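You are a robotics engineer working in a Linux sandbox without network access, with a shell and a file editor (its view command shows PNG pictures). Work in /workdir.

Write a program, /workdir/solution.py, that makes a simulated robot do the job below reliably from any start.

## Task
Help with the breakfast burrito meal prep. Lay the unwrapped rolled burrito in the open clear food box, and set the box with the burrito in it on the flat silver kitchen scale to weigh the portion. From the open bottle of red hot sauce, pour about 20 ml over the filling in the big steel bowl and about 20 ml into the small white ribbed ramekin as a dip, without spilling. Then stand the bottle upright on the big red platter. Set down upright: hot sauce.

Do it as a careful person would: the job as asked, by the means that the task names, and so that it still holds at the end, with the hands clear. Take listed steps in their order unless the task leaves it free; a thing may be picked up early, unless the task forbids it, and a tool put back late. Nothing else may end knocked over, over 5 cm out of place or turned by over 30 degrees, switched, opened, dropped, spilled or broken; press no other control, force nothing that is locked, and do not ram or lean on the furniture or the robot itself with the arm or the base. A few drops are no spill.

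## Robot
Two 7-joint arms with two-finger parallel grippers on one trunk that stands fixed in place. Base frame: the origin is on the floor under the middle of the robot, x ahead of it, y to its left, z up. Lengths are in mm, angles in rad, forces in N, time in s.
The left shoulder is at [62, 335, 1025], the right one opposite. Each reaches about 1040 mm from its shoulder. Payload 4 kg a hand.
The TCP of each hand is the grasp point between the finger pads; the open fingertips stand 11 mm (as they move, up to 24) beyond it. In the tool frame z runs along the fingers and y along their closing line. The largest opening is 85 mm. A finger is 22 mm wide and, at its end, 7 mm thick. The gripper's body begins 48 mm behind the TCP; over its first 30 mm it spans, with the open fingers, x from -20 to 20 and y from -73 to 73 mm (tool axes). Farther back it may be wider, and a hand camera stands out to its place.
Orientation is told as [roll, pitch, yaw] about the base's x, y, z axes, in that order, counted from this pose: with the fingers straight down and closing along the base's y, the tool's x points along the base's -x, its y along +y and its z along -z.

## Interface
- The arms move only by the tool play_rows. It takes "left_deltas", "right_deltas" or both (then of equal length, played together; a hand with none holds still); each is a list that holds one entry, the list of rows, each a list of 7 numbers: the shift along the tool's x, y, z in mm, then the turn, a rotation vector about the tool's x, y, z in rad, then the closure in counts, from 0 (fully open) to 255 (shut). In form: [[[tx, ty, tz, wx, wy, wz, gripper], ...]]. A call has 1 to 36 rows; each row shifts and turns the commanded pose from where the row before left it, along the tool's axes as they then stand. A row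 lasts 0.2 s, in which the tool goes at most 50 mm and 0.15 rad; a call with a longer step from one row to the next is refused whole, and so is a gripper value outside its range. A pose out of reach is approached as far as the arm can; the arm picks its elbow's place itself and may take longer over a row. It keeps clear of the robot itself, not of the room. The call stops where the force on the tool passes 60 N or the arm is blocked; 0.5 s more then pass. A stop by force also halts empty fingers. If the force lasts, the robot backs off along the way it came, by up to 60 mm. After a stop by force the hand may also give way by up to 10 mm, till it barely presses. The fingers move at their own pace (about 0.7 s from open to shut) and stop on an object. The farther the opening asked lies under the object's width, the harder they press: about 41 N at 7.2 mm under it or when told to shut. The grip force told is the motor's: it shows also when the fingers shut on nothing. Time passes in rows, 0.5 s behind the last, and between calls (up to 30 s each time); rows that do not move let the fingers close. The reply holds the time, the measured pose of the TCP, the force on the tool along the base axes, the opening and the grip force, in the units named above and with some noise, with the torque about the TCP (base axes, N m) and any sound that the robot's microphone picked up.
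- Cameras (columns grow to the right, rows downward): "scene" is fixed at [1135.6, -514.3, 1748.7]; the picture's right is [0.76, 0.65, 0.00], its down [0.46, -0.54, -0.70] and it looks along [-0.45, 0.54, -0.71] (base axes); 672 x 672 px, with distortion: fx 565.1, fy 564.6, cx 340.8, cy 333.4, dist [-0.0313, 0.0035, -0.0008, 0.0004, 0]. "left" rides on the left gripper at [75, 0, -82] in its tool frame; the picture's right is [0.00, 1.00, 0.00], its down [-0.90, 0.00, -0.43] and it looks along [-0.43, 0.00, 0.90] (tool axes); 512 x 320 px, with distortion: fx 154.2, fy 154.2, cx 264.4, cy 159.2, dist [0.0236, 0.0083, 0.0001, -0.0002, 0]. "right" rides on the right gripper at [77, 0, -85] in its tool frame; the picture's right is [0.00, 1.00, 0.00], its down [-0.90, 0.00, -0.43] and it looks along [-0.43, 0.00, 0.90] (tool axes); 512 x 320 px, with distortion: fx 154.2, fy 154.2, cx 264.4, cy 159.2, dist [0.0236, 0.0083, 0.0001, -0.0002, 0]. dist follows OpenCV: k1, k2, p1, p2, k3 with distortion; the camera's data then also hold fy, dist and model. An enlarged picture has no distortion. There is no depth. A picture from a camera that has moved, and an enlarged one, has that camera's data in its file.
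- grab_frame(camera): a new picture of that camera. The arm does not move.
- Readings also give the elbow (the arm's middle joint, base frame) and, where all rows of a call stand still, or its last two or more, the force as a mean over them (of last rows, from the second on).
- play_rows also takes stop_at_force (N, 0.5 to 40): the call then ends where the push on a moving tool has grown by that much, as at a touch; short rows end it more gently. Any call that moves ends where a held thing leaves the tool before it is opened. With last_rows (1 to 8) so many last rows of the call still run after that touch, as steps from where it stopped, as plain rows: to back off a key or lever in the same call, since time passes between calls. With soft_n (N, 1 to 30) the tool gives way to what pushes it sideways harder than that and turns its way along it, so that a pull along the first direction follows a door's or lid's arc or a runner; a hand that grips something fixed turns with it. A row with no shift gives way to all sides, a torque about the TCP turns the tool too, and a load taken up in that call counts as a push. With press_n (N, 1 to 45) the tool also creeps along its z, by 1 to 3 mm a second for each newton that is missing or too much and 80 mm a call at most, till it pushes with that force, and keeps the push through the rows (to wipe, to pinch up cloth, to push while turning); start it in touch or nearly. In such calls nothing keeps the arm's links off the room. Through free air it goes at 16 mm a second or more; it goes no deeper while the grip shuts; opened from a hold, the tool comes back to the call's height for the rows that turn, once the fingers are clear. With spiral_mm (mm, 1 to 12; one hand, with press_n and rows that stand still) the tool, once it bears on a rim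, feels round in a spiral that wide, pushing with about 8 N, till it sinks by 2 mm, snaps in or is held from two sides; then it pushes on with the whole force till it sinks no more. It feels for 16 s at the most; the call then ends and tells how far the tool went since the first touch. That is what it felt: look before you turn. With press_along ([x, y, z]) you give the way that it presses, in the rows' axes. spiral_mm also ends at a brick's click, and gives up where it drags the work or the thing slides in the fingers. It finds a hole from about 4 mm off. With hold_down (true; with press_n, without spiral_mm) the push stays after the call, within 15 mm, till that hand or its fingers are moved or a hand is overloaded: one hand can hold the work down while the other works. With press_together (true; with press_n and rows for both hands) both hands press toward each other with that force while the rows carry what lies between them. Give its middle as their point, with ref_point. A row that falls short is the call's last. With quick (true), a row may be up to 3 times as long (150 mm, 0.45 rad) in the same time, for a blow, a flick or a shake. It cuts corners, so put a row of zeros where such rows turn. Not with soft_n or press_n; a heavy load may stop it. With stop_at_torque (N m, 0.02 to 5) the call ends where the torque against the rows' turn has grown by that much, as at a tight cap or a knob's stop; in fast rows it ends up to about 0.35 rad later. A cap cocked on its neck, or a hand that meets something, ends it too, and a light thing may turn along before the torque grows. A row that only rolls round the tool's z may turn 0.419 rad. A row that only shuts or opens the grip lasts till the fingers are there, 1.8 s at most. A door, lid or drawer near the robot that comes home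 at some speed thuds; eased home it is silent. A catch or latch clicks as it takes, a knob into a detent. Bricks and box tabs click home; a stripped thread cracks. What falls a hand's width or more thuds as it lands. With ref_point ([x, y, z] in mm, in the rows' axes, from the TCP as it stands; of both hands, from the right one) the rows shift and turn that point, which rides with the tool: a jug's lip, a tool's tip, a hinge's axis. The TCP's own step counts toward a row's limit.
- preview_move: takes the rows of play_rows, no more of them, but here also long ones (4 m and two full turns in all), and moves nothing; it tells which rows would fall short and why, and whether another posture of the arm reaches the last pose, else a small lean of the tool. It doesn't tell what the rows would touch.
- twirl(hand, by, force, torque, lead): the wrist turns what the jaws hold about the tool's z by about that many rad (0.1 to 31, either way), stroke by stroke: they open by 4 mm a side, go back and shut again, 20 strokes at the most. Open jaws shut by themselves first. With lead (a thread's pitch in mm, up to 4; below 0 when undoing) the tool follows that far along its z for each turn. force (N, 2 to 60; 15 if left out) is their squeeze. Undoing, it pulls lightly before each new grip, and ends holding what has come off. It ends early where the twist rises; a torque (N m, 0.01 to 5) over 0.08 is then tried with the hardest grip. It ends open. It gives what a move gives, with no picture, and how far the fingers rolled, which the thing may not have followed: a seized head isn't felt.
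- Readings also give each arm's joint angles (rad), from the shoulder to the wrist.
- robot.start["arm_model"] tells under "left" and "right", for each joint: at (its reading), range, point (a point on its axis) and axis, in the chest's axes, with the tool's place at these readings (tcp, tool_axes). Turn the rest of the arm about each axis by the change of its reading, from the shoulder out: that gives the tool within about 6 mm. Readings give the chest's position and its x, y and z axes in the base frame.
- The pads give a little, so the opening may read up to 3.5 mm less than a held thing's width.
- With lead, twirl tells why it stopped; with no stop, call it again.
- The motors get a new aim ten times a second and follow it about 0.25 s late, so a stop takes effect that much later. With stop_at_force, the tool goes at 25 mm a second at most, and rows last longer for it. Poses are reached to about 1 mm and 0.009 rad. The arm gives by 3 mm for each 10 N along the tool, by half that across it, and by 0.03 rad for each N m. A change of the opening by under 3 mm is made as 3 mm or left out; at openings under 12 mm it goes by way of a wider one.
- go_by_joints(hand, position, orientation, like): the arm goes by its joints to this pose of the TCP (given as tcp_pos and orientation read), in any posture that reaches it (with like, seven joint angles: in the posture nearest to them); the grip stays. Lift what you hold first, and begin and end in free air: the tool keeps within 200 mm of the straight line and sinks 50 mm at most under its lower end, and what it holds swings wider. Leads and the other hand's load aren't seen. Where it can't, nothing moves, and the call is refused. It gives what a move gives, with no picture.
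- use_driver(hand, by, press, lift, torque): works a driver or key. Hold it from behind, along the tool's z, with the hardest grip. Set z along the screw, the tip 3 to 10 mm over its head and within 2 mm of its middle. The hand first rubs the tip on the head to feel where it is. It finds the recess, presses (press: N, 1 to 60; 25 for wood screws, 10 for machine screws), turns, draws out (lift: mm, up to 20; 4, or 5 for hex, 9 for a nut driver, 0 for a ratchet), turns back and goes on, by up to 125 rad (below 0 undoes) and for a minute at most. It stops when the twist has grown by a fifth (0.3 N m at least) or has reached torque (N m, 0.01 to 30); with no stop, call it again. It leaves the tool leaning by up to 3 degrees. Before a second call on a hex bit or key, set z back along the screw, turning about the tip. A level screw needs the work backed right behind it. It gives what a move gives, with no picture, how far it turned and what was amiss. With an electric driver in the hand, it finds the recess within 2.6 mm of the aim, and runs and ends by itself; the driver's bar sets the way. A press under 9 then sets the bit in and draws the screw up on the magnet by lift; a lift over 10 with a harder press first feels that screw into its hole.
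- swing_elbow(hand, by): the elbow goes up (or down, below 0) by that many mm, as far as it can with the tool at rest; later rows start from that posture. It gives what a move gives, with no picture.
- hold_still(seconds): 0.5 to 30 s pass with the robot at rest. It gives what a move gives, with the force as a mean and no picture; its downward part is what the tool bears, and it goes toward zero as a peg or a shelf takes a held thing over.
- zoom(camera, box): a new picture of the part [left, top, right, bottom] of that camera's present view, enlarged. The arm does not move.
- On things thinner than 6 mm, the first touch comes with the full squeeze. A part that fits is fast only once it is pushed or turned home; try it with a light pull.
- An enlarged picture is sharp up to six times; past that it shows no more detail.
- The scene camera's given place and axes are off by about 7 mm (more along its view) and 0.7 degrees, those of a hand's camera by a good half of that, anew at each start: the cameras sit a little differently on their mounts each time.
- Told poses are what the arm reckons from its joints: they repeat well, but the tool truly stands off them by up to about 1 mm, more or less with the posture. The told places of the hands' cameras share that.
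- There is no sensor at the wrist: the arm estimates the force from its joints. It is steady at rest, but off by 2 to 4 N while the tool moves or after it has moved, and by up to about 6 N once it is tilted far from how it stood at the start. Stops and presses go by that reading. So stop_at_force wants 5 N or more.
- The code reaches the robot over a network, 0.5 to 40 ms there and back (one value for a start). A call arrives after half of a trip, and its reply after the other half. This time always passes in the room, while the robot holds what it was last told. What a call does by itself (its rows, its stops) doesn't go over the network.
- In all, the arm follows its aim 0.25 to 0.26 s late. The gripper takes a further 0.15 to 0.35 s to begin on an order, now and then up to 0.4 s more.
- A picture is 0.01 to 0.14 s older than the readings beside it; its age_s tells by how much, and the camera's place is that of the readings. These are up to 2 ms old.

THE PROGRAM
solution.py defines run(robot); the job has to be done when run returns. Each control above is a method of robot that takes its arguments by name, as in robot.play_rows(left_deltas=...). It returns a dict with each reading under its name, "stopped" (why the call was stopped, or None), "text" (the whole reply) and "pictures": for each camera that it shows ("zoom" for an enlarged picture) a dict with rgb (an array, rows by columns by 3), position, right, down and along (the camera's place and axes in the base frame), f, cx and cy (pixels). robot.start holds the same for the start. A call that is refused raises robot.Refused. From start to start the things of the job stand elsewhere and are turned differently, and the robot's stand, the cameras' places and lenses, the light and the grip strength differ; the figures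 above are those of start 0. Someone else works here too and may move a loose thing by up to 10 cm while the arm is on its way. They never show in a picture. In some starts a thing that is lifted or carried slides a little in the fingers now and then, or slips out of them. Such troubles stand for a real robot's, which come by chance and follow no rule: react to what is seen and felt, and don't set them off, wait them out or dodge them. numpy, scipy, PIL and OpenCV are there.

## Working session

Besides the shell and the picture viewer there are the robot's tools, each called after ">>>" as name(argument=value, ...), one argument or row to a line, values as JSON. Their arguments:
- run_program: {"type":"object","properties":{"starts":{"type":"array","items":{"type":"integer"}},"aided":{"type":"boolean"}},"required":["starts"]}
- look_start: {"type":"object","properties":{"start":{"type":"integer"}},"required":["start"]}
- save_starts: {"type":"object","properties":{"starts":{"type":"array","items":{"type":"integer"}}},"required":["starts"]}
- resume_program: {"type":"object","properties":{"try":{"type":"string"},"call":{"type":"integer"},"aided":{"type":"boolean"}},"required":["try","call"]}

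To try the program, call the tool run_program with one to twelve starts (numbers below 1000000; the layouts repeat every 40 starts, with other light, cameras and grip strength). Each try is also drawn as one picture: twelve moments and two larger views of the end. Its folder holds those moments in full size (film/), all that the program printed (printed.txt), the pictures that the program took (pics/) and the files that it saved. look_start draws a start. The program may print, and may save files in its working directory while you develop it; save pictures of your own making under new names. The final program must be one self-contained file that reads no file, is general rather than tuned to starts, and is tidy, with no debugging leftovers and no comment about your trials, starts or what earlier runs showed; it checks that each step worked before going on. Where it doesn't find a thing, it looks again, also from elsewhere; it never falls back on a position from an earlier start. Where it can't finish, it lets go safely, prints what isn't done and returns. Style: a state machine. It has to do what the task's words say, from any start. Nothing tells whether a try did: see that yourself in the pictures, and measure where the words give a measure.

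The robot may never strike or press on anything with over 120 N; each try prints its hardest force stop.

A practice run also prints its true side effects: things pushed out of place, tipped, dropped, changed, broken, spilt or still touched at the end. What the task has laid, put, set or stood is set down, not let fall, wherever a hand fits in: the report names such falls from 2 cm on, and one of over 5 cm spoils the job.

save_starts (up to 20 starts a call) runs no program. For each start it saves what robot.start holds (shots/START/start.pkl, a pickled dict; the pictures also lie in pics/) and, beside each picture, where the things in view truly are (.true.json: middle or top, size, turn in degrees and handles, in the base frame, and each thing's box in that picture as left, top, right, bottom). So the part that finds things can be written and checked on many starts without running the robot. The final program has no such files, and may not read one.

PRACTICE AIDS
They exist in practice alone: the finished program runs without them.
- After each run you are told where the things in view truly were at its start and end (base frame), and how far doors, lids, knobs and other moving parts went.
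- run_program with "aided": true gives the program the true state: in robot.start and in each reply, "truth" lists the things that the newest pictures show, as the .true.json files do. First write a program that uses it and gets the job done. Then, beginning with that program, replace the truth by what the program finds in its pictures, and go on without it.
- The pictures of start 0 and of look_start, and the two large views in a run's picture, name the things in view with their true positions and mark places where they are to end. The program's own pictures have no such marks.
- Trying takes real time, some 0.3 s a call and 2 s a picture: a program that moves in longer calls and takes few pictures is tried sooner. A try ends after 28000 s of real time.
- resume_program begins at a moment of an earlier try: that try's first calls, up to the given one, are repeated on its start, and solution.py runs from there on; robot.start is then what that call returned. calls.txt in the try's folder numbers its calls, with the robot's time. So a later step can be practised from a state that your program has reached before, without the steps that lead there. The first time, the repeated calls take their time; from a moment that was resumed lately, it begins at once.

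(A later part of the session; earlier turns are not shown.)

```bash
cd /workdir; ls; ls runs | tail -20; wc -l src/*.py; cat src/a_base.py
```

```text
build.sh
dev
log.txt
pics
runs
shots
solution.py
src
start0
tmp
v
016_start5
016_start7
016_start8
016_start9
017_start2
018_start10
018_start11
018_start13
018_start14
018_start15
018_start16
018_start17
018_start2
019_start2
020_start10
020_start11
020_start14
020_start15
020_start16
020_start17
  299 src/a_base.py
  352 src/b_vision.py
  265 src/c_plan.py
  562 src/d_job.py
 1478 total
"""Burrito meal prep: box the burrito, weigh it, pour two portions of hot sauce.

Lengths are in mm and in the base frame. Angles are in rad, except the bottle's
tilt while pouring, which is in degrees.
"""
from collections import Counter
from enum import Enum, auto
from itertools import product
from operator import itemgetter
from typing import NamedTuple

import cv2
import numpy as np
from scipy.spatial.transform import Rotation

# ------------------------------------------------------------------ the things

COUNTER = 910.0
PLATTER_SIZE, PLATTER_FLOOR, PLATTER_RIM = (403.0, 380.0), 914.0, 934.0
PLATTER_FLAT = 135.0                    # radius of its level middle
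SCALE_SIZE, PAN = (220.0, 170.0), 928.0
PAN_OFFSET = 18.0                       # from the scale's middle, away from its display
BOX_RIM, BOX_FLOOR, BOX_HEIGHT = (162.0, 90.0), (130.0, 58.0), 61.0
BOX_DRAFT = np.radians(7)
BURRITO_SIZE, BURRITO_HEIGHT = (105.0, 47.0), 39.0
BOWL_RADIUS, BOWL_RIM, FILLING = 157.0, 1015.0, 985.0
SPOON_REACH, SPOON_TOP = 215.0, 1045.0  # how far its handle stands out of the bowl
RAMEKIN_RADIUS, RAMEKIN_HEIGHT = 45.0, 46.0
BOTTLE_RADIUS, BOTTLE_HEIGHT = 23.0, 183.0
COLLAR_HEIGHT, COLLAR_RADIUS = 166.0, 13.1
NAMES = ("platter", "bowl", "scale", "ramekin", "burrito", "bottle", "box")

# The bottle's content in ml: what it keeps back at a tilt, and what it holds
# when the sauce creeps to within TONGUE_GAP of the collar at a tilt.
KEPT_TILT = (80.0, 86.0, 89.3, 92.6, 95.0, 97.0, 99.2, 100.2, 104.0, 112.0)
KEPT_ML = (134.0, 92.0, 67.0, 41.8, 26.0, 17.5, 11.3, 8.9, 4.0, 0.0)
TONGUE_TILT = (76.0, 84.0, 87.9, 88.8, 91.9, 95.1, 102.0)
TONGUE_ML = (140.0, 94.0, 67.0, 60.8, 41.8, 26.0, 6.0)
TONGUE_GAP = 21.0
PORTION = 20.0

# ------------------------------------------------------------------- the robot

SIDES = {"left": 1, "right": -1}
UPPER_ARM, FOREARM, WRIST_TO_TCP = 420.8, 314.4, 309.5
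FULL_OPENING = 85.0
FINGERS_DOWN = np.diag([-1.0, 1.0, -1.0])
CAMERA_MOUNT = np.array([76.0, 0.0, -83.0])
# Balls (x, y, z, radius) in tool axes that fill the hand behind its fingers.
HAND_BALLS = np.array([
    [0, 53, -60, 20], [0, -53, -60, 20], [0, 0, -95, 38], [0, 0, -160, 46], [0, 0, -235, 46],
    [0, 0, -310, 50], [-38, 0, -105, 27], [80, 0, -100, 24], [55, 0, -150, 30]], float)

UP = np.array([0.0, 0.0, 1.0])
rad = np.radians


class Trouble(Exception):
    """A step did not go as it should."""


def tongue_tilt(content):
    return np.interp(content, TONGUE_ML[::-1], TONGUE_TILT[::-1])


def keeping_tilt(content):
    return np.interp(content, KEPT_ML[::-1], KEPT_TILT[::-1])


# -------------------------------------------------------------------- geometry

def heading(angle):
    return np.array([np.cos(angle), np.sin(angle), 0.0])


def bearing(vector):
    return np.arctan2(vector[1], vector[0])


def flat_distance(a, b):
    return np.hypot(a[0] - b[0], a[1] - b[1])


def at_height(point, z):
    return np.array([point[0], point[1], z])


def wrap(angle, period=2 * np.pi):
    return (angle + period / 2) % period - period / 2


def about(axis, angle):
    return cv2.Rodrigues(np.asarray(axis, float) * angle)[0]


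def turn_between(a, b):
    """The rotation vector, in the axes a, that leads to the axes b."""
    return Rotation.from_matrix(a.T @ b).as_rotvec()


def tool_axes(azimuth, pitch):
    """Fingers along the azimuth and pitched down, closing level, camera on top."""
    z = heading(azimuth) * np.cos(pitch) - UP * np.sin(pitch)
    y = heading(azimuth - np.pi / 2)
    return np.column_stack([np.cross(y, z), y, z])


def oblong(size, corner, spacing):
    """Points round a rectangle with rounded corners, and the outward normals there."""
    angles = np.concatenate([np.linspace(k, k + 1, 24) for k in range(4)]) * np.pi / 2
    quarters = np.repeat([[1, 1], [-1, 1], [-1, -1], [1, -1]], 24, axis=0)
    ring = quarters * (np.array(size) / 2 - corner) + corner * np.c_[np.cos(angles), np.sin(angles)]
    ring, angles = np.vstack([ring, ring[:1]]), np.append(angles, 2 * np.pi)
    run = np.append(0, np.cumsum(np.linalg.norm(np.diff(ring, axis=0), axis=1)))
    stops = np.linspace(0, run[-1], int(run[-1] / spacing), endpoint=False)
    x, y, normal = (np.interp(stops, run, values) for values in (ring[:, 0], ring[:, 1], angles))
    return np.c_[x, y, 0 * x], np.c_[np.cos(normal), np.sin(normal), 0 * x]


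class Place(NamedTuple):
    """Where a thing is: the middle of its foot, and the direction of its length."""
    p: np.ndarray
    yaw: float = 0.0

    def at(self, local):
        return self.p + np.asarray(local, float) @ about(UP, self.yaw).T


class Pose(NamedTuple):
    """The TCP and the tool's axes."""
    p: np.ndarray
    R: np.ndarray

    def at(self, local):
        return self.p + np.asarray(local, float) @ self.R.T

    def local(self, point):
        return (point - self.p) @ self.R

    def moved(self, shift):
        return Pose(self.p + shift, self.R)

    def back(self, distance):
        return self.moved(-distance * self.R[:, 2])

    def toward(self, other, part):
        return Pose(self.p + part * (other.p - self.p),
                    self.R @ about(turn_between(self.R, other.R), part))

    def carrying(self, source, goal):
        """The pose that brings a thing, gripped like this at source, to goal."""
        turn = about(UP, goal.yaw - source.yaw)
        return Pose(goal.p + turn @ (self.p - source.p), turn @ self.R)


# -------------------------------------------------------------------- the arms

class Link:
    """The robot, with its latest readings."""

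    def __init__(self, robot):
        self.robot = robot
        self.readings = robot.start

    def act(self, control, **arguments):
        try:
            self.readings = getattr(self.robot, control)(**arguments)
        except self.robot.Refused as refusal:
            raise Trouble(f"a move was refused: {refusal}") from None
        return self.readings["stopped"]

    def wait(self, seconds):
        self.act("hold_still", seconds=seconds)

    def picture(self, camera, box=None):
        if box is None:
            return self.robot.grab_frame(camera=camera)["pictures"][camera]
        return self.robot.zoom(camera=camera, box=[int(edge) for edge in box])["pictures"]["zoom"]


class Arm:
    """One arm: what it can reach, and how it is moved."""

    def __init__(self, link, side):
        self.link, self.side, self.sign = link, side, SIDES[side]
        self.shoulder = np.array([60.0, 330.0 * self.sign, 1025.0])
        self.aim = self.pose            # rows count from the commanded pose
        self.closure = 0

    def reading(self, name):
        return self.link.readings[f"{self.side}_{name}"]

    @property
    def pose(self):
        turn = Rotation.from_euler("xyz", self.reading("orientation")).as_matrix()
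        return Pose(np.array(self.reading("tcp_pos"), float), turn @ FINGERS_DOWN)

    def azimuth_of(self, point):
        return bearing(point - self.shoulder)

    def stretch(self, pose):
        return np.linalg.norm(pose.back(WRIST_TO_TCP).p - self.shoulder)

    def joints(self, pose):
        """Joint angles for a pose, with the elbow up and the forearm least twisted."""
        wrist = pose.back(WRIST_TO_TCP).p - self.shoulder
        cosine = (wrist @ wrist - UPPER_ARM ** 2 - FOREARM ** 2) / (2 * UPPER_ARM * FOREARM)
        elbow = np.arccos(np.clip(cosine, -1, 1))
        lift = (np.arctan2(np.hypot(*wrist[:2]), wrist[2])
                - np.arctan2(FOREARM * np.sin(elbow), UPPER_ARM + FOREARM * np.cos(elbow)))
        rest = (about(UP, bearing(wrist)) @ about([0, 1, 0], lift + elbow)).T @ pose.R @ about(UP, np.pi)
        twist = wrap(np.arctan2(rest[1, 2], rest[0, 2]), np.pi)
        rest = about(UP, -twist) @ rest
        bend, roll = np.arctan2(rest[0, 2], rest[2, 2]), np.arctan2(rest[1, 0], rest[1, 1])
        return np.array([-self.sign * bearing(wrist), lift, 0.0, elbow,
                         self.sign * twist, bend, self.sign * roll])

    def strain(self, pose):
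        """Near 0 for an easy pose, about 1 for a hard one, infinite out of reach."""
        stretch = self.stretch(pose)
        if not 270 < stretch < 725:
            return np.inf
        bend, roll = np.abs(self.joints(pose)[5:])
        if bend > 1.95 or roll > 2.8:
            return np.inf
        return (max(0, stretch - 640) / 70) ** 2 + (max(0, bend - 1.6) / 0.3) ** 2

    def within_reach(self, pose):
        """The pose, drawn in toward the shoulder as far as is needed to reach it."""
        wrist = pose.back(WRIST_TO_TCP).p - self.shoulder
        excess = np.hypot(*wrist[:2]) - np.sqrt(max(0, 726 ** 2 - wrist[2] ** 2))
        return pose.moved(-max(0, excess) * heading(bearing(wrist)))

    def row(self, a, b):
        return [*map(float, a.local(b.p)), *map(float, turn_between(a.R, b.R)), self.closure]

    def rows(self, way, step, turn):
        """Rows from the commanded pose through the poses of the way, eased at both ends."""
        way = [self.aim, *way]
        spans = [max(np.linalg.norm(b.p - a.p) / step, np.linalg.norm(turn_between(a.R, b.R)) / turn, 1e-6)
                 for a, b in zip(way, way[1:])]
        marks = np.append(0, np.cumsum(spans))
        count = 1 if marks[-1] < 0.5 else int(np.ceil(marks[-1])) + 2
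        pace = np.minimum(3, np.minimum(np.arange(1, count + 1), np.arange(count, 0, -1)))
        poses = [way[0]]
        for index in np.interp(np.cumsum(pace) / pace.sum() * marks[-1], marks, range(len(way))):
            leg = min(int(index), len(spans) - 1)
            poses.append(way[leg].toward(way[leg + 1], index - leg))
        return [self.row(a, b) for a, b in zip(poses, poses[1:])]

    def can_follow(self, way):
        way = [self.aim, *way]
        rows = [self.row(a, b) for a, b in zip(way, way[1:])]
        try:
            reply = self.link.robot.preview_move(**{f"{self.side}_deltas": [rows]})
        except self.link.robot.Refused:
            return False
        return "fall short" not in reply["text"]

    def play(self, rows, **options):
        for first in range(0, len(rows), 36):
            stopped = self.link.act("play_rows", **{f"{self.side}_deltas": [rows[first:first + 36]]}, **options)
            if stopped:
                self.aim = self.pose
                return stopped
        return None

    def glide(self, *way, step=35.0, turn=0.11):
        """Go through the poses in straight lines."""
        rows, self.aim = self.rows(way, step, turn), way[-1]
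        stopped = self.play(rows)
        if stopped:
            raise Trouble(f"the {self.side} arm stopped: {stopped}")
        if np.linalg.norm(self.pose.p - self.aim.p) > 8:
            self.aim = self.pose
            raise Trouble(f"the {self.side} arm fell short of its aim")

    def feel(self, goal, step=5.0, force=8.0):
        """Go toward the pose until something is touched; tell how much of the way is left."""
        rows, self.aim = self.rows([goal], step, 0.05), goal
        self.play(rows, stop_at_force=force)
        return np.linalg.norm(self.pose.p - goal.p)

    def swing(self, goal):
        """Go to a pose in free air by the joints."""
        self.link.act("go_by_joints", hand=self.side, position=goal.p.tolist(),
                      orientation=Rotation.from_matrix(goal.R @ FINGERS_DOWN).as_euler("xyz").tolist(),
                      like=self.joints(goal).tolist())
        self.aim = self.pose
        if self.link.readings["stopped"]:
            raise Trouble(f"the {self.side} arm stopped: {self.link.readings['stopped']}")

    def set_opening(self, width):
        """Ask for an opening; the fingers take it with the next rows."""
        self.closure = int(round(255 * (1 - width / FULL_OPENING)))

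    def grip(self, width):
        self.set_opening(width)
        self.play([[0, 0, 0, 0, 0, 0, self.closure]])
```

```bash
cd /workdir; cat src/d_job.py
```

```text
# --------------------------------------------------------------------- the job

class State(Enum):
    SURVEY = auto()
    CHOOSE = auto()
    TAKE_BOX = auto()
    STAGE_BOX = auto()
    TAKE_BURRITO = auto()
    LAY_BURRITO = auto()
    WEIGH_BOX = auto()
    TAKE_BOTTLE = auto()
    POUR = auto()
    STAND_BOTTLE = auto()
    INSPECT = auto()
    RECOVER = auto()
    FINISH = auto()


GOALS = {
    "boxed": "lay the burrito in the box",
    "weighed": "set the box on the scale",
    "bowl": "pour sauce over the filling",
    "ramekin": "pour sauce into the ramekin",
    "stood": "stand the bottle on the platter",
}
MOST_TROUBLES, MOST_VISITS = 12, 8
FREE_AIR = COUNTER + 290
VESSEL_PLAY = {"bowl": 30, "ramekin": 12}      # how far each may be from where the pour is aimed
OVERVIEWS = [[(-110, -280), (-110, 280)], [(60, -200), (60, 200), (-200, 0)]]   # ahead and left of the platter


class Job:
    def __init__(self, robot):
        self.link = Link(robot)
        self.arms = [Arm(self.link, side) for side in SIDES]
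        self.mounts = {arm: (self.link.picture(arm.side), arm.pose) for arm in self.arms}
        self.mount_errors = {arm: mount_error(View(picture), pose) for arm, (picture, pose) in self.mounts.items()}
        self.arm = self.arms[0]         # the one that works
        self.resting = set()
        self.layout = Layout()
        self.leads = {}                 # for each thing, other places where it may be
        self.load = None
        self.reached = set()            # goals, and "staged" once the box stands by the burrito
        self.to_keep = {}               # for each vessel, the ml to stay in the bottle after its portion
        self.unclear = []               # azimuths from which the sauce could not be made out

    def run(self):
        state, visits = State.SURVEY, Counter()
        while state is not State.FINISH:
            visits[state] += 1
            if state not in (State.CHOOSE, State.RECOVER) and visits[state] > MOST_VISITS:
                break
            try:
                state = getattr(self, state.name.lower())()
            except Trouble as trouble:
                print(f"{state.name}: {trouble}")
                state = State.RECOVER if visits[State.RECOVER] < MOST_TROUBLES else State.FINISH
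        self.finish()

    # ---- moving

    def use(self, arm):
        """Work with this arm, the other being out of its way."""
        for other in self.arms:
            if other is not arm and other not in self.resting:
                self.travel(rest_pose(other), other)
                self.resting.add(other)
        self.resting.discard(arm)
        self.arm = arm

    def nearer_arm(self, point):
        return min(self.arms, key=lambda arm: flat_distance(arm.shoulder, point) - 350 * (arm is self.arm))

    def best_arm(self, plan, what):
        """The arm and the option that a plan rates best, the working arm being preferred."""
        return cheapest(((cost + 1.5 * (arm is not self.arm), (arm, option))
                         for arm in self.arms for cost, option in plan(arm)), what)

    def travel(self, goal, arm=None):
        """Take the empty hand to a pose, over whatever stands between."""
        arm = arm or self.arm
        way = route(arm, goal, hand_balls(FULL_OPENING), self.layout.posts(floor=COUNTER + 70), 30)
        now, then = np.array(arm.reading("joint angles")), arm.joints(goal)
        plain = now[5] * then[5] > 0 and abs(now[6] - then[6]) < 2.8
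        if plain and arm.can_follow(way):
            arm.glide(*way)
            return
        start, end = (arm.within_reach(Pose(at_height(pose.p, max(pose.p[2], FREE_AIR)), pose.R))
                      for pose in (arm.aim, goal))
        if start.p[2] > arm.aim.p[2] + 5:
            arm.glide(start)
        try:
            arm.swing(end)
        except Trouble:
            arm.swing(rest_pose(arm))
            arm.swing(end)
        if np.linalg.norm(end.p - goal.p) > 1:
            arm.glide(goal)

    def carry(self, goal):
        """Take the load to a pose, low over whatever stands between."""
        balls = self.load.balls(self.arm.reading("width"))
        self.arm.glide(*route(self.arm, goal, balls, self.layout.posts(floor=COUNTER + 12), 14), step=25, turn=0.08)
        self.check_hold()

    def holding(self):
        width, force = self.arm.reading("width"), self.arm.reading("gripper_force")
        least, most = {"box": (3, 16), "burrito": (24, 50), "bottle": (15, 49)}[self.load.name]
        return least < width < most and force > 1.5

    def check_hold(self):
        if not self.holding():
            raise Trouble(f"the {self.load.name} is not in the fingers")

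    def lift(self, name, height):
        """Raise the thing that the fingers have closed on."""
        self.load = Load(name, self.arm.aim, self.layout.pop(name))
        self.check_hold()
        self.arm.glide(self.arm.aim.moved(UP * height), step=8)
        self.check_hold()

    def lower(self, place, slack=14.0):
        """Bring the load down on a place, till it is felt to stand; it may hang lower than thought by the slack."""
        pose = self.load.pose_for(place)
        self.arm.glide(pose.moved(UP * slack), step=10)
        if self.arm.feel(pose.moved(UP * -1.5), step=3) > slack + 2:
            raise Trouble(f"something is under the {self.load.name}")

    def release(self, place, opening, retreat):
        self.layout[self.load.name], self.load = place, None
        self.arm.grip(opening)
        self.arm.glide(*retreat(self.arm.aim), step=15)

    # ---- seeing

    def hand_view(self, points):
        """What the working hand's camera shows round the points."""
        arm, (picture, pose) = self.arm, self.mounts[self.arm]
        view = View(self.link.picture(arm.side, Camera(picture, (pose, arm.pose)).box_round(points)))
        view.position += arm.pose.R @ self.mount_errors[arm]
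        view.hide_gripper(arm.pose, arm.reading("width"))
        if self.load and self.load.name == "burrito":
            ring = self.load.source.at(oblong(np.add(BURRITO_SIZE, 10), 15, 10)[0])
            view.hide(arm.pose.at(self.load.grasp.local(np.vstack([ring + UP * 10, ring + UP * BURRITO_HEIGHT]))))
        return view

    def survey_from(self, spots):
        """Look down from spots round the platter, and note where each thing seems to be."""
        views = [View(self.link.picture("scene"))]
        self.note_leads("platter", views + [View(picture) for picture, _ in self.mounts.values()])
        platter = self.leads["platter"][0].p
        for spot in spots:
            point = Place(platter, bearing(platter)).at([*spot, 0])
            self.use(min(self.arms, key=lambda arm: flat_distance(arm.shoulder, point)))
            self.travel(overview_pose(self.arm, point))
            ahead = Place(point, self.arm.azimuth_of(point))
            views.append(self.hand_view(ahead.at([(x, y, 0) for x in (-100, 650) for y in (-330, 330)])))
        return views

    def note_leads(self, name, views):
        grid = Grid(np.array([600, 0, COUNTER]) if name == "platter" else self.layout["platter"].p, 160, 4.0)
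        found = [pair for view in views
                 for pair in candidates(view, name, grid, lambda points: self.layout.is_free(name, points))]
        found.sort(key=itemgetter(0), reverse=True)
        self.leads[name] = [self.layout.settled(name, place) for _, place in found]

    def sight(self, name, guess=None, radius=120):
        """Look for the thing near where it should be, from where the hand is; tell if it is there."""
        place = guess or self.layout[name]
        reach = radius + max(abs(x) + size for x, size, _ in FOOTPRINTS[name][:3])
        top = max(height for _, _, height in FOOTPRINTS[name])
        view = self.hand_view(np.vstack([place.p + oblong((2 * reach,) * 2, reach, 60)[0] + UP * z for z in (0, top)]))
        score, found = fit(view, name, place, radius)
        if self.layout.settled(name, found).p[2] != place.p[2]:
            score, found = fit(view, name, self.layout.settled(name, found), 20)
        if score < MODELS[name].enough:
            return False
        if name == "bowl":
            found = Place(found.p, guess.yaw if self.load else spoon_bearing(view, found))
        self.layout[name] = found
        return True

    def burrito_in_box(self):
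        return self.sight("burrito", self.layout["box"], 30) and self.layout.boxed()

    def guesses(self, name):
        """Places at which to look for the thing, each with a side from which to look."""
        if name in self.layout:
            place = self.layout[name]
            yield from ((place, rad(swerve)) for swerve in (0, 45, -45))
        for spots in OVERVIEWS:
            self.note_leads(name, self.survey_from(spots))
            yield from ((place, 0) for place in self.leads[name][:3])

    def locate(self, name):
        """Find the thing from close by, with an empty hand."""
        for guess, swerve in self.guesses(name):
            self.use(self.nearer_arm(guess.p))
            self.arm.set_opening(FULL_OPENING)
            self.travel(look_pose(self.arm, guess.p, swerve))
            if self.sight(name, guess):
                return
        raise Trouble(f"the {name} was not found")

    def stays(self, name, distance=15.0, turn=rad(8)):
        """Look at the thing again; tell if it is still about where it was seen."""
        before = self.layout[name]
        if not self.sight(name, before):
            raise Trouble(f"the {name} is no longer in sight")
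        after, period = self.layout[name], MODELS[name].period
        if flat_distance(before.p, after.p) > distance or (period and abs(after.yaw - before.yaw) > turn):
            return False
        if self.load:       # it hides a part of the thing, so the earlier look was the better one
            self.layout[name] = before
        return True

    def approach(self, name, plan, opening, hover):
        """Bring a hand before the thing, following it if it is moved; give the pose that grips it."""
        for _ in range(4):
            before = self.layout[name]
            arm, grasp = self.best_arm(plan, f"grip the {name}")
            self.use(arm)
            arm.set_opening(opening)
            self.travel(hover(grasp))
            if self.stays(name):
                return grasp.carrying(before, self.layout[name])
        raise Trouble(f"the {name} does not stay in its place")

    def close_in(self, name, grasp, early=5.0):
        """Go the last of the way to a grasp, stopping at a touch."""
        self.arm.glide(grasp.back(45), step=15)
        if self.arm.feel(grasp) > early:
            self.arm.glide(self.arm.aim.back(45), step=15)
            raise Trouble(f"the fingers met something on the way to the {name}")

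    # ---- the states

    def survey(self):
        views = self.survey_from(OVERVIEWS[0])
        for name in NAMES:
            self.note_leads(name, views)
            self.layout[name] = self.leads[name][0]
        self.layout["bowl"] = Place(self.layout["bowl"].p, spoon_bearing(
            min(views, key=lambda view: np.linalg.norm(view.position - self.layout["bowl"].p)), self.layout["bowl"]))
        return State.CHOOSE

    def choose(self):
        if len(self.layout) < len(NAMES):
            return State.SURVEY
        if "boxed" not in self.reached:
            return State.TAKE_BURRITO if "staged" in self.reached else State.TAKE_BOX
        if "weighed" not in self.reached:
            return State.TAKE_BOX
        if self.vessels() or "stood" not in self.reached:
            return State.TAKE_BOTTLE
        return State.INSPECT

    def vessels(self):
        return [vessel for vessel in ("bowl", "ramekin") if vessel not in self.reached]

    def take_box(self):
        loaded = "boxed" in self.reached
        for name in ("scale", "box") if loaded else ("burrito", "platter", "box"):
            self.locate(name)
        if loaded and not self.burrito_in_box():
            self.reached.discard("boxed")
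            raise Trouble("the burrito is not in the box")
        pinch = self.approach("box", lambda arm: plan_box_pinch(arm, self.layout, loaded),
                              LOADED_OPENING if loaded else BOX_OPENING, lambda pose: pose.back(75).moved(UP * 15))
        self.close_in("box", pinch)
        self.arm.grip(0)
        self.lift("box", 25)
        return State.WEIGH_BOX if loaded else State.STAGE_BOX

    def set_box(self, place, opening):
        self.lower(place)
        self.release(place, opening, lambda pose: [pose.back(75).moved(UP * 15)])
        if not self.stays("box", 25, rad(15)):
            raise Trouble("the box is not where it was set down")

    def stage_box(self):
        place = cheapest(plan_stage(self.arm, self.layout, self.load), "set the box by the burrito")
        self.carry(self.load.pose_for(place).moved(UP * 36))
        self.set_box(place, BOX_OPENING)
        self.reached.add("staged")
        return State.CHOOSE

    def take_burrito(self):
        for name in ("box", "burrito"):
            self.locate(name)
        if self.layout.boxed():
            self.reached.add("boxed")
            return State.CHOOSE
        grasp = self.approach("burrito", lambda arm: plan_burrito_grasp(arm, self.layout),
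                              BURRITO_OPENING, lambda pose: pose.back(80))
        self.close_in("burrito", grasp, early=10)
        for width in (44.4, 38.0, 34.8, 31.6):
            self.arm.grip(width)
            if width < 40 and self.arm.reading("gripper_force") > 3:
                break
        self.lift("burrito", 30)
        return State.LAY_BURRITO

    def lay_burrito(self):
        for _ in range(4):
            box = self.layout["box"]
            pose = cheapest(((self.arm.strain(pose) + np.linalg.norm(turn_between(self.arm.aim.R, pose.R)), pose)
                             for pose in laying_poses(self.load.grasp, box)), "reach into the box")
            self.carry(pose.moved(UP * 66 - 45 * heading(bearing(pose.R[:, 2]))))
            if self.stays("box", 9):
                break
        else:
            raise Trouble("the box does not stay in its place")
        self.arm.glide(pose.moved(UP * 66), pose.moved(UP * 53), step=15)
        if self.arm.feel(pose, force=6) > 10:
            self.arm.glide(pose.moved(UP * 66), step=10)
            raise Trouble("the burrito met something on its way into the box")
        self.layout["burrito"], self.load = box, None
        self.draw_out(pose)
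        if not (self.sight("box") and self.burrito_in_box()):
            raise Trouble("the burrito is not seen in the box")
        self.reached.add("boxed")
        return State.CHOOSE

    def draw_out(self, pose):
        """Let the burrito go and leave the box, whose walls catch fingers that open too early."""
        for opening in (44.4, 43.2, 42.0):
            self.arm.grip(opening)
            for rise, width in ((28, 50), (42, 58)):
                self.arm.glide(pose.moved(UP * rise), step=10)
                self.arm.grip(width)
            if self.arm.reading("width") > 54:
                self.arm.glide(pose.moved(UP * 110), step=15)
                return
            self.arm.glide(pose, step=10)
            self.arm.grip(38)
        self.arm.grip(41.2)
        raise Trouble("the fingers do not come free of the box")

    def weigh_box(self):
        self.layout.pop("burrito", None)
        for _ in range(4):
            place = cheapest(plan_weighing(self.arm, self.layout, self.load), "reach the scale")
            self.carry(self.load.pose_for(place).moved(UP * 30))
            if self.stays("scale"):
                break
        else:
            raise Trouble("the scale does not stay in its place")
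        self.layout["burrito"] = place
        self.set_box(place, LOADED_OPENING)
        self.reached.add("weighed")
        return State.CHOOSE

    def take_bottle(self):
        for name in (*self.vessels()[::-1], "bottle"):
            self.locate(name)
        pours = {arm: [min((cost for cost, _ in plan_pour(arm, self.layout, vessel)), default=np.inf)
                       for vessel in self.vessels()] for arm in self.arms}

        def plan(arm):
            later = sum(pours[arm][:1]) + min(6, sum(pours[arm][1:]))
            return ((cost + later, grasp) for cost, grasp in plan_bottle_grasp(arm, self.layout, self.layout["bottle"].p))

        grasp = self.approach("bottle", plan, FULL_OPENING, lambda pose: pose.back(75).moved(UP * 110))
        source = self.layout["bottle"]
        self.arm.glide(grasp.back(70), step=20)
        if not self.stays("bottle", 20):
            raise Trouble("the bottle is no longer before the fingers")
        self.layout["bottle"] = source
        self.close_in("bottle", grasp)
        self.arm.grip(0)
        self.reached.discard("stood")
        self.lift("bottle", 20)
        self.watch_bottle()
        return State.POUR if self.vessels() else State.STAND_BOTTLE

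    def bottle_axis(self):
        return self.arm.pose.R @ (self.load.point(1) - self.load.point(0))

    def tilt(self):
        return np.degrees(np.arccos(self.bottle_axis()[2]))

    def watch_bottle(self):
        """See that the bottle still sits well in the fingers; tell how far short of the collar the sauce ends."""
        self.check_hold()
        pose, axis = self.arm.pose, self.bottle_axis()
        collar = pose.at(self.load.point(COLLAR_HEIGHT))
        corners = [collar + up * axis + aside * pose.R[:, 1] for up in (-66, 25) for aside in (-25, 25)]
        neck = Neck(self.hand_view(np.array(corners)), collar, axis)
        if not neck.found:
            raise Trouble("the bottle's neck is not in sight")
        if abs(neck.slide) > 3:
            self.load = self.load.slid(neck.slide)
        if abs(self.load.grasp.p[2] - self.load.source.p[2] - BOTTLE_GRIP) > 13:
            raise Trouble("the bottle has slid in the fingers")
        return neck.sauce_gap()

    def reach_vessel(self, vessel):
        """Bring the bottle, half tipped, over the vessel; give the way to pour, or None if there is none."""
        for _ in range(4):
            balls, posts = self.load.balls(2 * BOTTLE_RADIUS), self.layout.posts(floor=COUNTER + 12)
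            pours = [pour for _, pour in sorted(plan_pour(self.arm, self.layout, vessel, self.load), key=itemgetter(0))
                     if all(abs(pour.azimuth - azimuth) > rad(12) for azimuth in self.unclear)]
            for pour in pours[:40]:
                way = pour.way(self.arm, self.load, (0, 15, 30, 45, 60, 75, 90, 99))
                lead = route(self.arm, way[0], balls, posts, 14)
                if self.arm.can_follow(lead + way[1:]):
                    break
            else:
                return None
            self.arm.glide(*lead, *way[1:4], step=25, turn=0.08)
            self.watch_bottle()
            if self.stays(vessel, VESSEL_PLAY[vessel]):
                return pour
            self.arm.glide(*way[2::-1], step=25, turn=0.08)
        raise Trouble(f"the {vessel} does not stay in its place")

    def tip(self, pour, *tilts):
        self.arm.glide(*pour.way(self.arm, self.load, tilts), step=25, turn=0.07)

    def gauge(self, pour, asked):
        """Tip the bottle on from a tilt till the sauce creeps into its neck; give the ml in it.

        Gives None if red shows in the neck all at once, for that is something behind the glass.
        """
        last_gap, last_tilt = np.inf, None
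        while asked < 103:
            self.tip(pour, asked)
            gap, tilt = self.watch_bottle(), self.tilt()
            if gap <= TONGUE_GAP:
                if last_gap > 39:
                    return None
                tilt = np.interp(TONGUE_GAP, (max(gap, 12), last_gap), (tilt, last_tilt))
                return np.interp(tilt, TONGUE_TILT, TONGUE_ML)
            last_gap, last_tilt = gap, tilt
            asked += np.interp(gap, (31, 35, 39, 43, 48), (0.45, 0.7, 1.3, 2.2, 4))
        raise Trouble("no sauce comes into the bottle's neck")

    def content(self, pour):
        """The ml in the bottle, by the gauge and by what an earlier pour has left in it."""
        self.tip(pour, 60, 72)
        if not self.to_keep:
            return self.gauge(pour, 72)
        left = min(self.to_keep.values())
        gauged = self.gauge(pour, tongue_tilt(left) - 1.6)
        return left if gauged is None or gauged > left + 6 else (left + gauged) / 2

    def hold_tilt(self, pour, tilt):
        """Hold the bottle at a measured tilt till it has stopped running."""
        asked = tilt - 0.4
        self.tip(pour, asked)
        for _ in range(5):
            if abs(self.tilt() - tilt) > 0.15:
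                asked += np.clip(0.8 * (tilt - self.tilt()), -0.6, 0.6)
                self.tip(pour, asked)
        self.link.wait(9)

    def has_run(self, vessel):
        """Whether the portion is seen to have left the bottle, which is tipped as when it was gauged."""
        for _ in range(5):
            self.link.wait(2)
            if self.sauce_in_ramekin() if vessel == "ramekin" else self.watch_bottle() > 32:
                return True
        return False

    def sauce_in_ramekin(self):
        points = Grid(self.layout["ramekin"].p + UP * 10, 30, 1.0).points()
        rgb, seen = self.hand_view(points.reshape(-1, 3)).sample(points)
        return (red_map(rgb, 1.0) * seen).mean() > 0.15

    def pour(self):
        vessel = self.vessels()[0]
        pour = self.reach_vessel(vessel)
        if pour is None:
            return State.STAND_BOTTLE
        try:
            self.give_portion(pour, vessel)
        finally:
            if self.holding():
                self.tip(pour, *[tilt for tilt in (75, 60, 45, 30, 15) if tilt < self.tilt()], 0)
        return State.POUR if self.vessels() else State.STAND_BOTTLE

    def give_portion(self, pour, vessel):
        """Pour the vessel's portion, unless the sauce cannot be gauged or the vessel has been moved."""
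        if vessel not in self.to_keep:
            content = self.content(pour)
            if content is None:
                self.unclear.append(pour.azimuth)
                return
            self.to_keep[vessel], self.unclear = content - PORTION, []
        else:
            self.tip(pour, 60, 72, tongue_tilt(self.to_keep[vessel] + PORTION))
        if vessel == "ramekin" and not self.stays(vessel, VESSEL_PLAY[vessel]):
            return
        self.hold_tilt(pour, keeping_tilt(self.to_keep[vessel]))
        self.tip(pour, tongue_tilt(self.to_keep[vessel] + PORTION))
        if not self.has_run(vessel):
            raise Trouble(f"no portion of sauce is seen to have run into the {vessel}")
        self.reached.add(vessel)

    def stand_bottle(self):
        foot = at_height(self.layout["platter"].p, PLATTER_FLOOR)
        turn = bearing(self.arm.aim.R[:, 2])
        grasp = cheapest(((cost + 0.5 * wrap(bearing(pose.R[:, 2]) - turn) ** 2, pose)
                          for cost, pose in plan_bottle_grasp(self.arm, self.layout, foot)), "reach the platter")
        place = Place(foot, bearing(grasp.R[:, 2]) - bearing(self.load.grasp.R[:, 2]) + self.load.source.yaw)
        self.carry(self.load.pose_for(place).moved(UP * 40))
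        self.watch_bottle()
        self.lower(place)
        self.release(Place(foot), FULL_OPENING, lambda pose: [pose.back(75), pose.back(75).moved(UP * 110)])
        if not self.stays("bottle", 40):
            raise Trouble("the bottle does not stand where it was set down")
        self.reached.add("stood")
        return State.CHOOSE

    def inspect(self):
        """See that all is still as it was left."""
        for name in ("bottle", "platter", "scale", "box"):
            self.locate(name)
        facts = {"boxed": self.burrito_in_box(),
                 "weighed": flat_distance(self.layout["box"].p, self.layout["scale"].p) < 45,
                 "stood": flat_distance(self.layout["bottle"].p, self.layout["platter"].p) < 90}
        self.reached -= {goal for goal, holds in facts.items() if not holds}
        return State.FINISH if all(facts.values()) else State.CHOOSE

    def recover(self):
        """Get the hand empty and clear, so that the step can be begun again."""
        self.let_go()
        return State.CHOOSE

    def let_go(self):
        """Put the load back where it was taken from, or draw away from where it has slipped to."""
        if self.load is None:
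            return
        name, place = self.load.name, self.load.source
        if self.holding():
            slack = {"box": 25, "burrito": 15, "bottle": 95}[name]
            self.carry(self.load.grasp.moved(UP * (slack + 10)))
            self.lower(place, slack)
            opening = BURRITO_OPENING
        else:
            place = self.layout.settled(name, Place(self.arm.pose.at(self.load.point(0)), place.yaw))
            opening = BURRITO_SIZE[1]
        self.release(place, {"box": LOADED_OPENING, "burrito": opening, "bottle": FULL_OPENING}[name],
                     lambda pose: [pose.back(75)])
        if name == "box" and "burrito" not in self.layout:
            self.layout["burrito"] = place

    def finish(self):
        try:
            self.let_go()
            self.travel(rest_pose(self.arm))
        except Trouble as trouble:
            print(f"FINISH: {trouble}")
        left = [text for goal, text in GOALS.items() if goal not in self.reached]
        print("Not done: " + "; ".join(left) if left else "The job is done.")


def run(robot):
    Job(robot).run()
```

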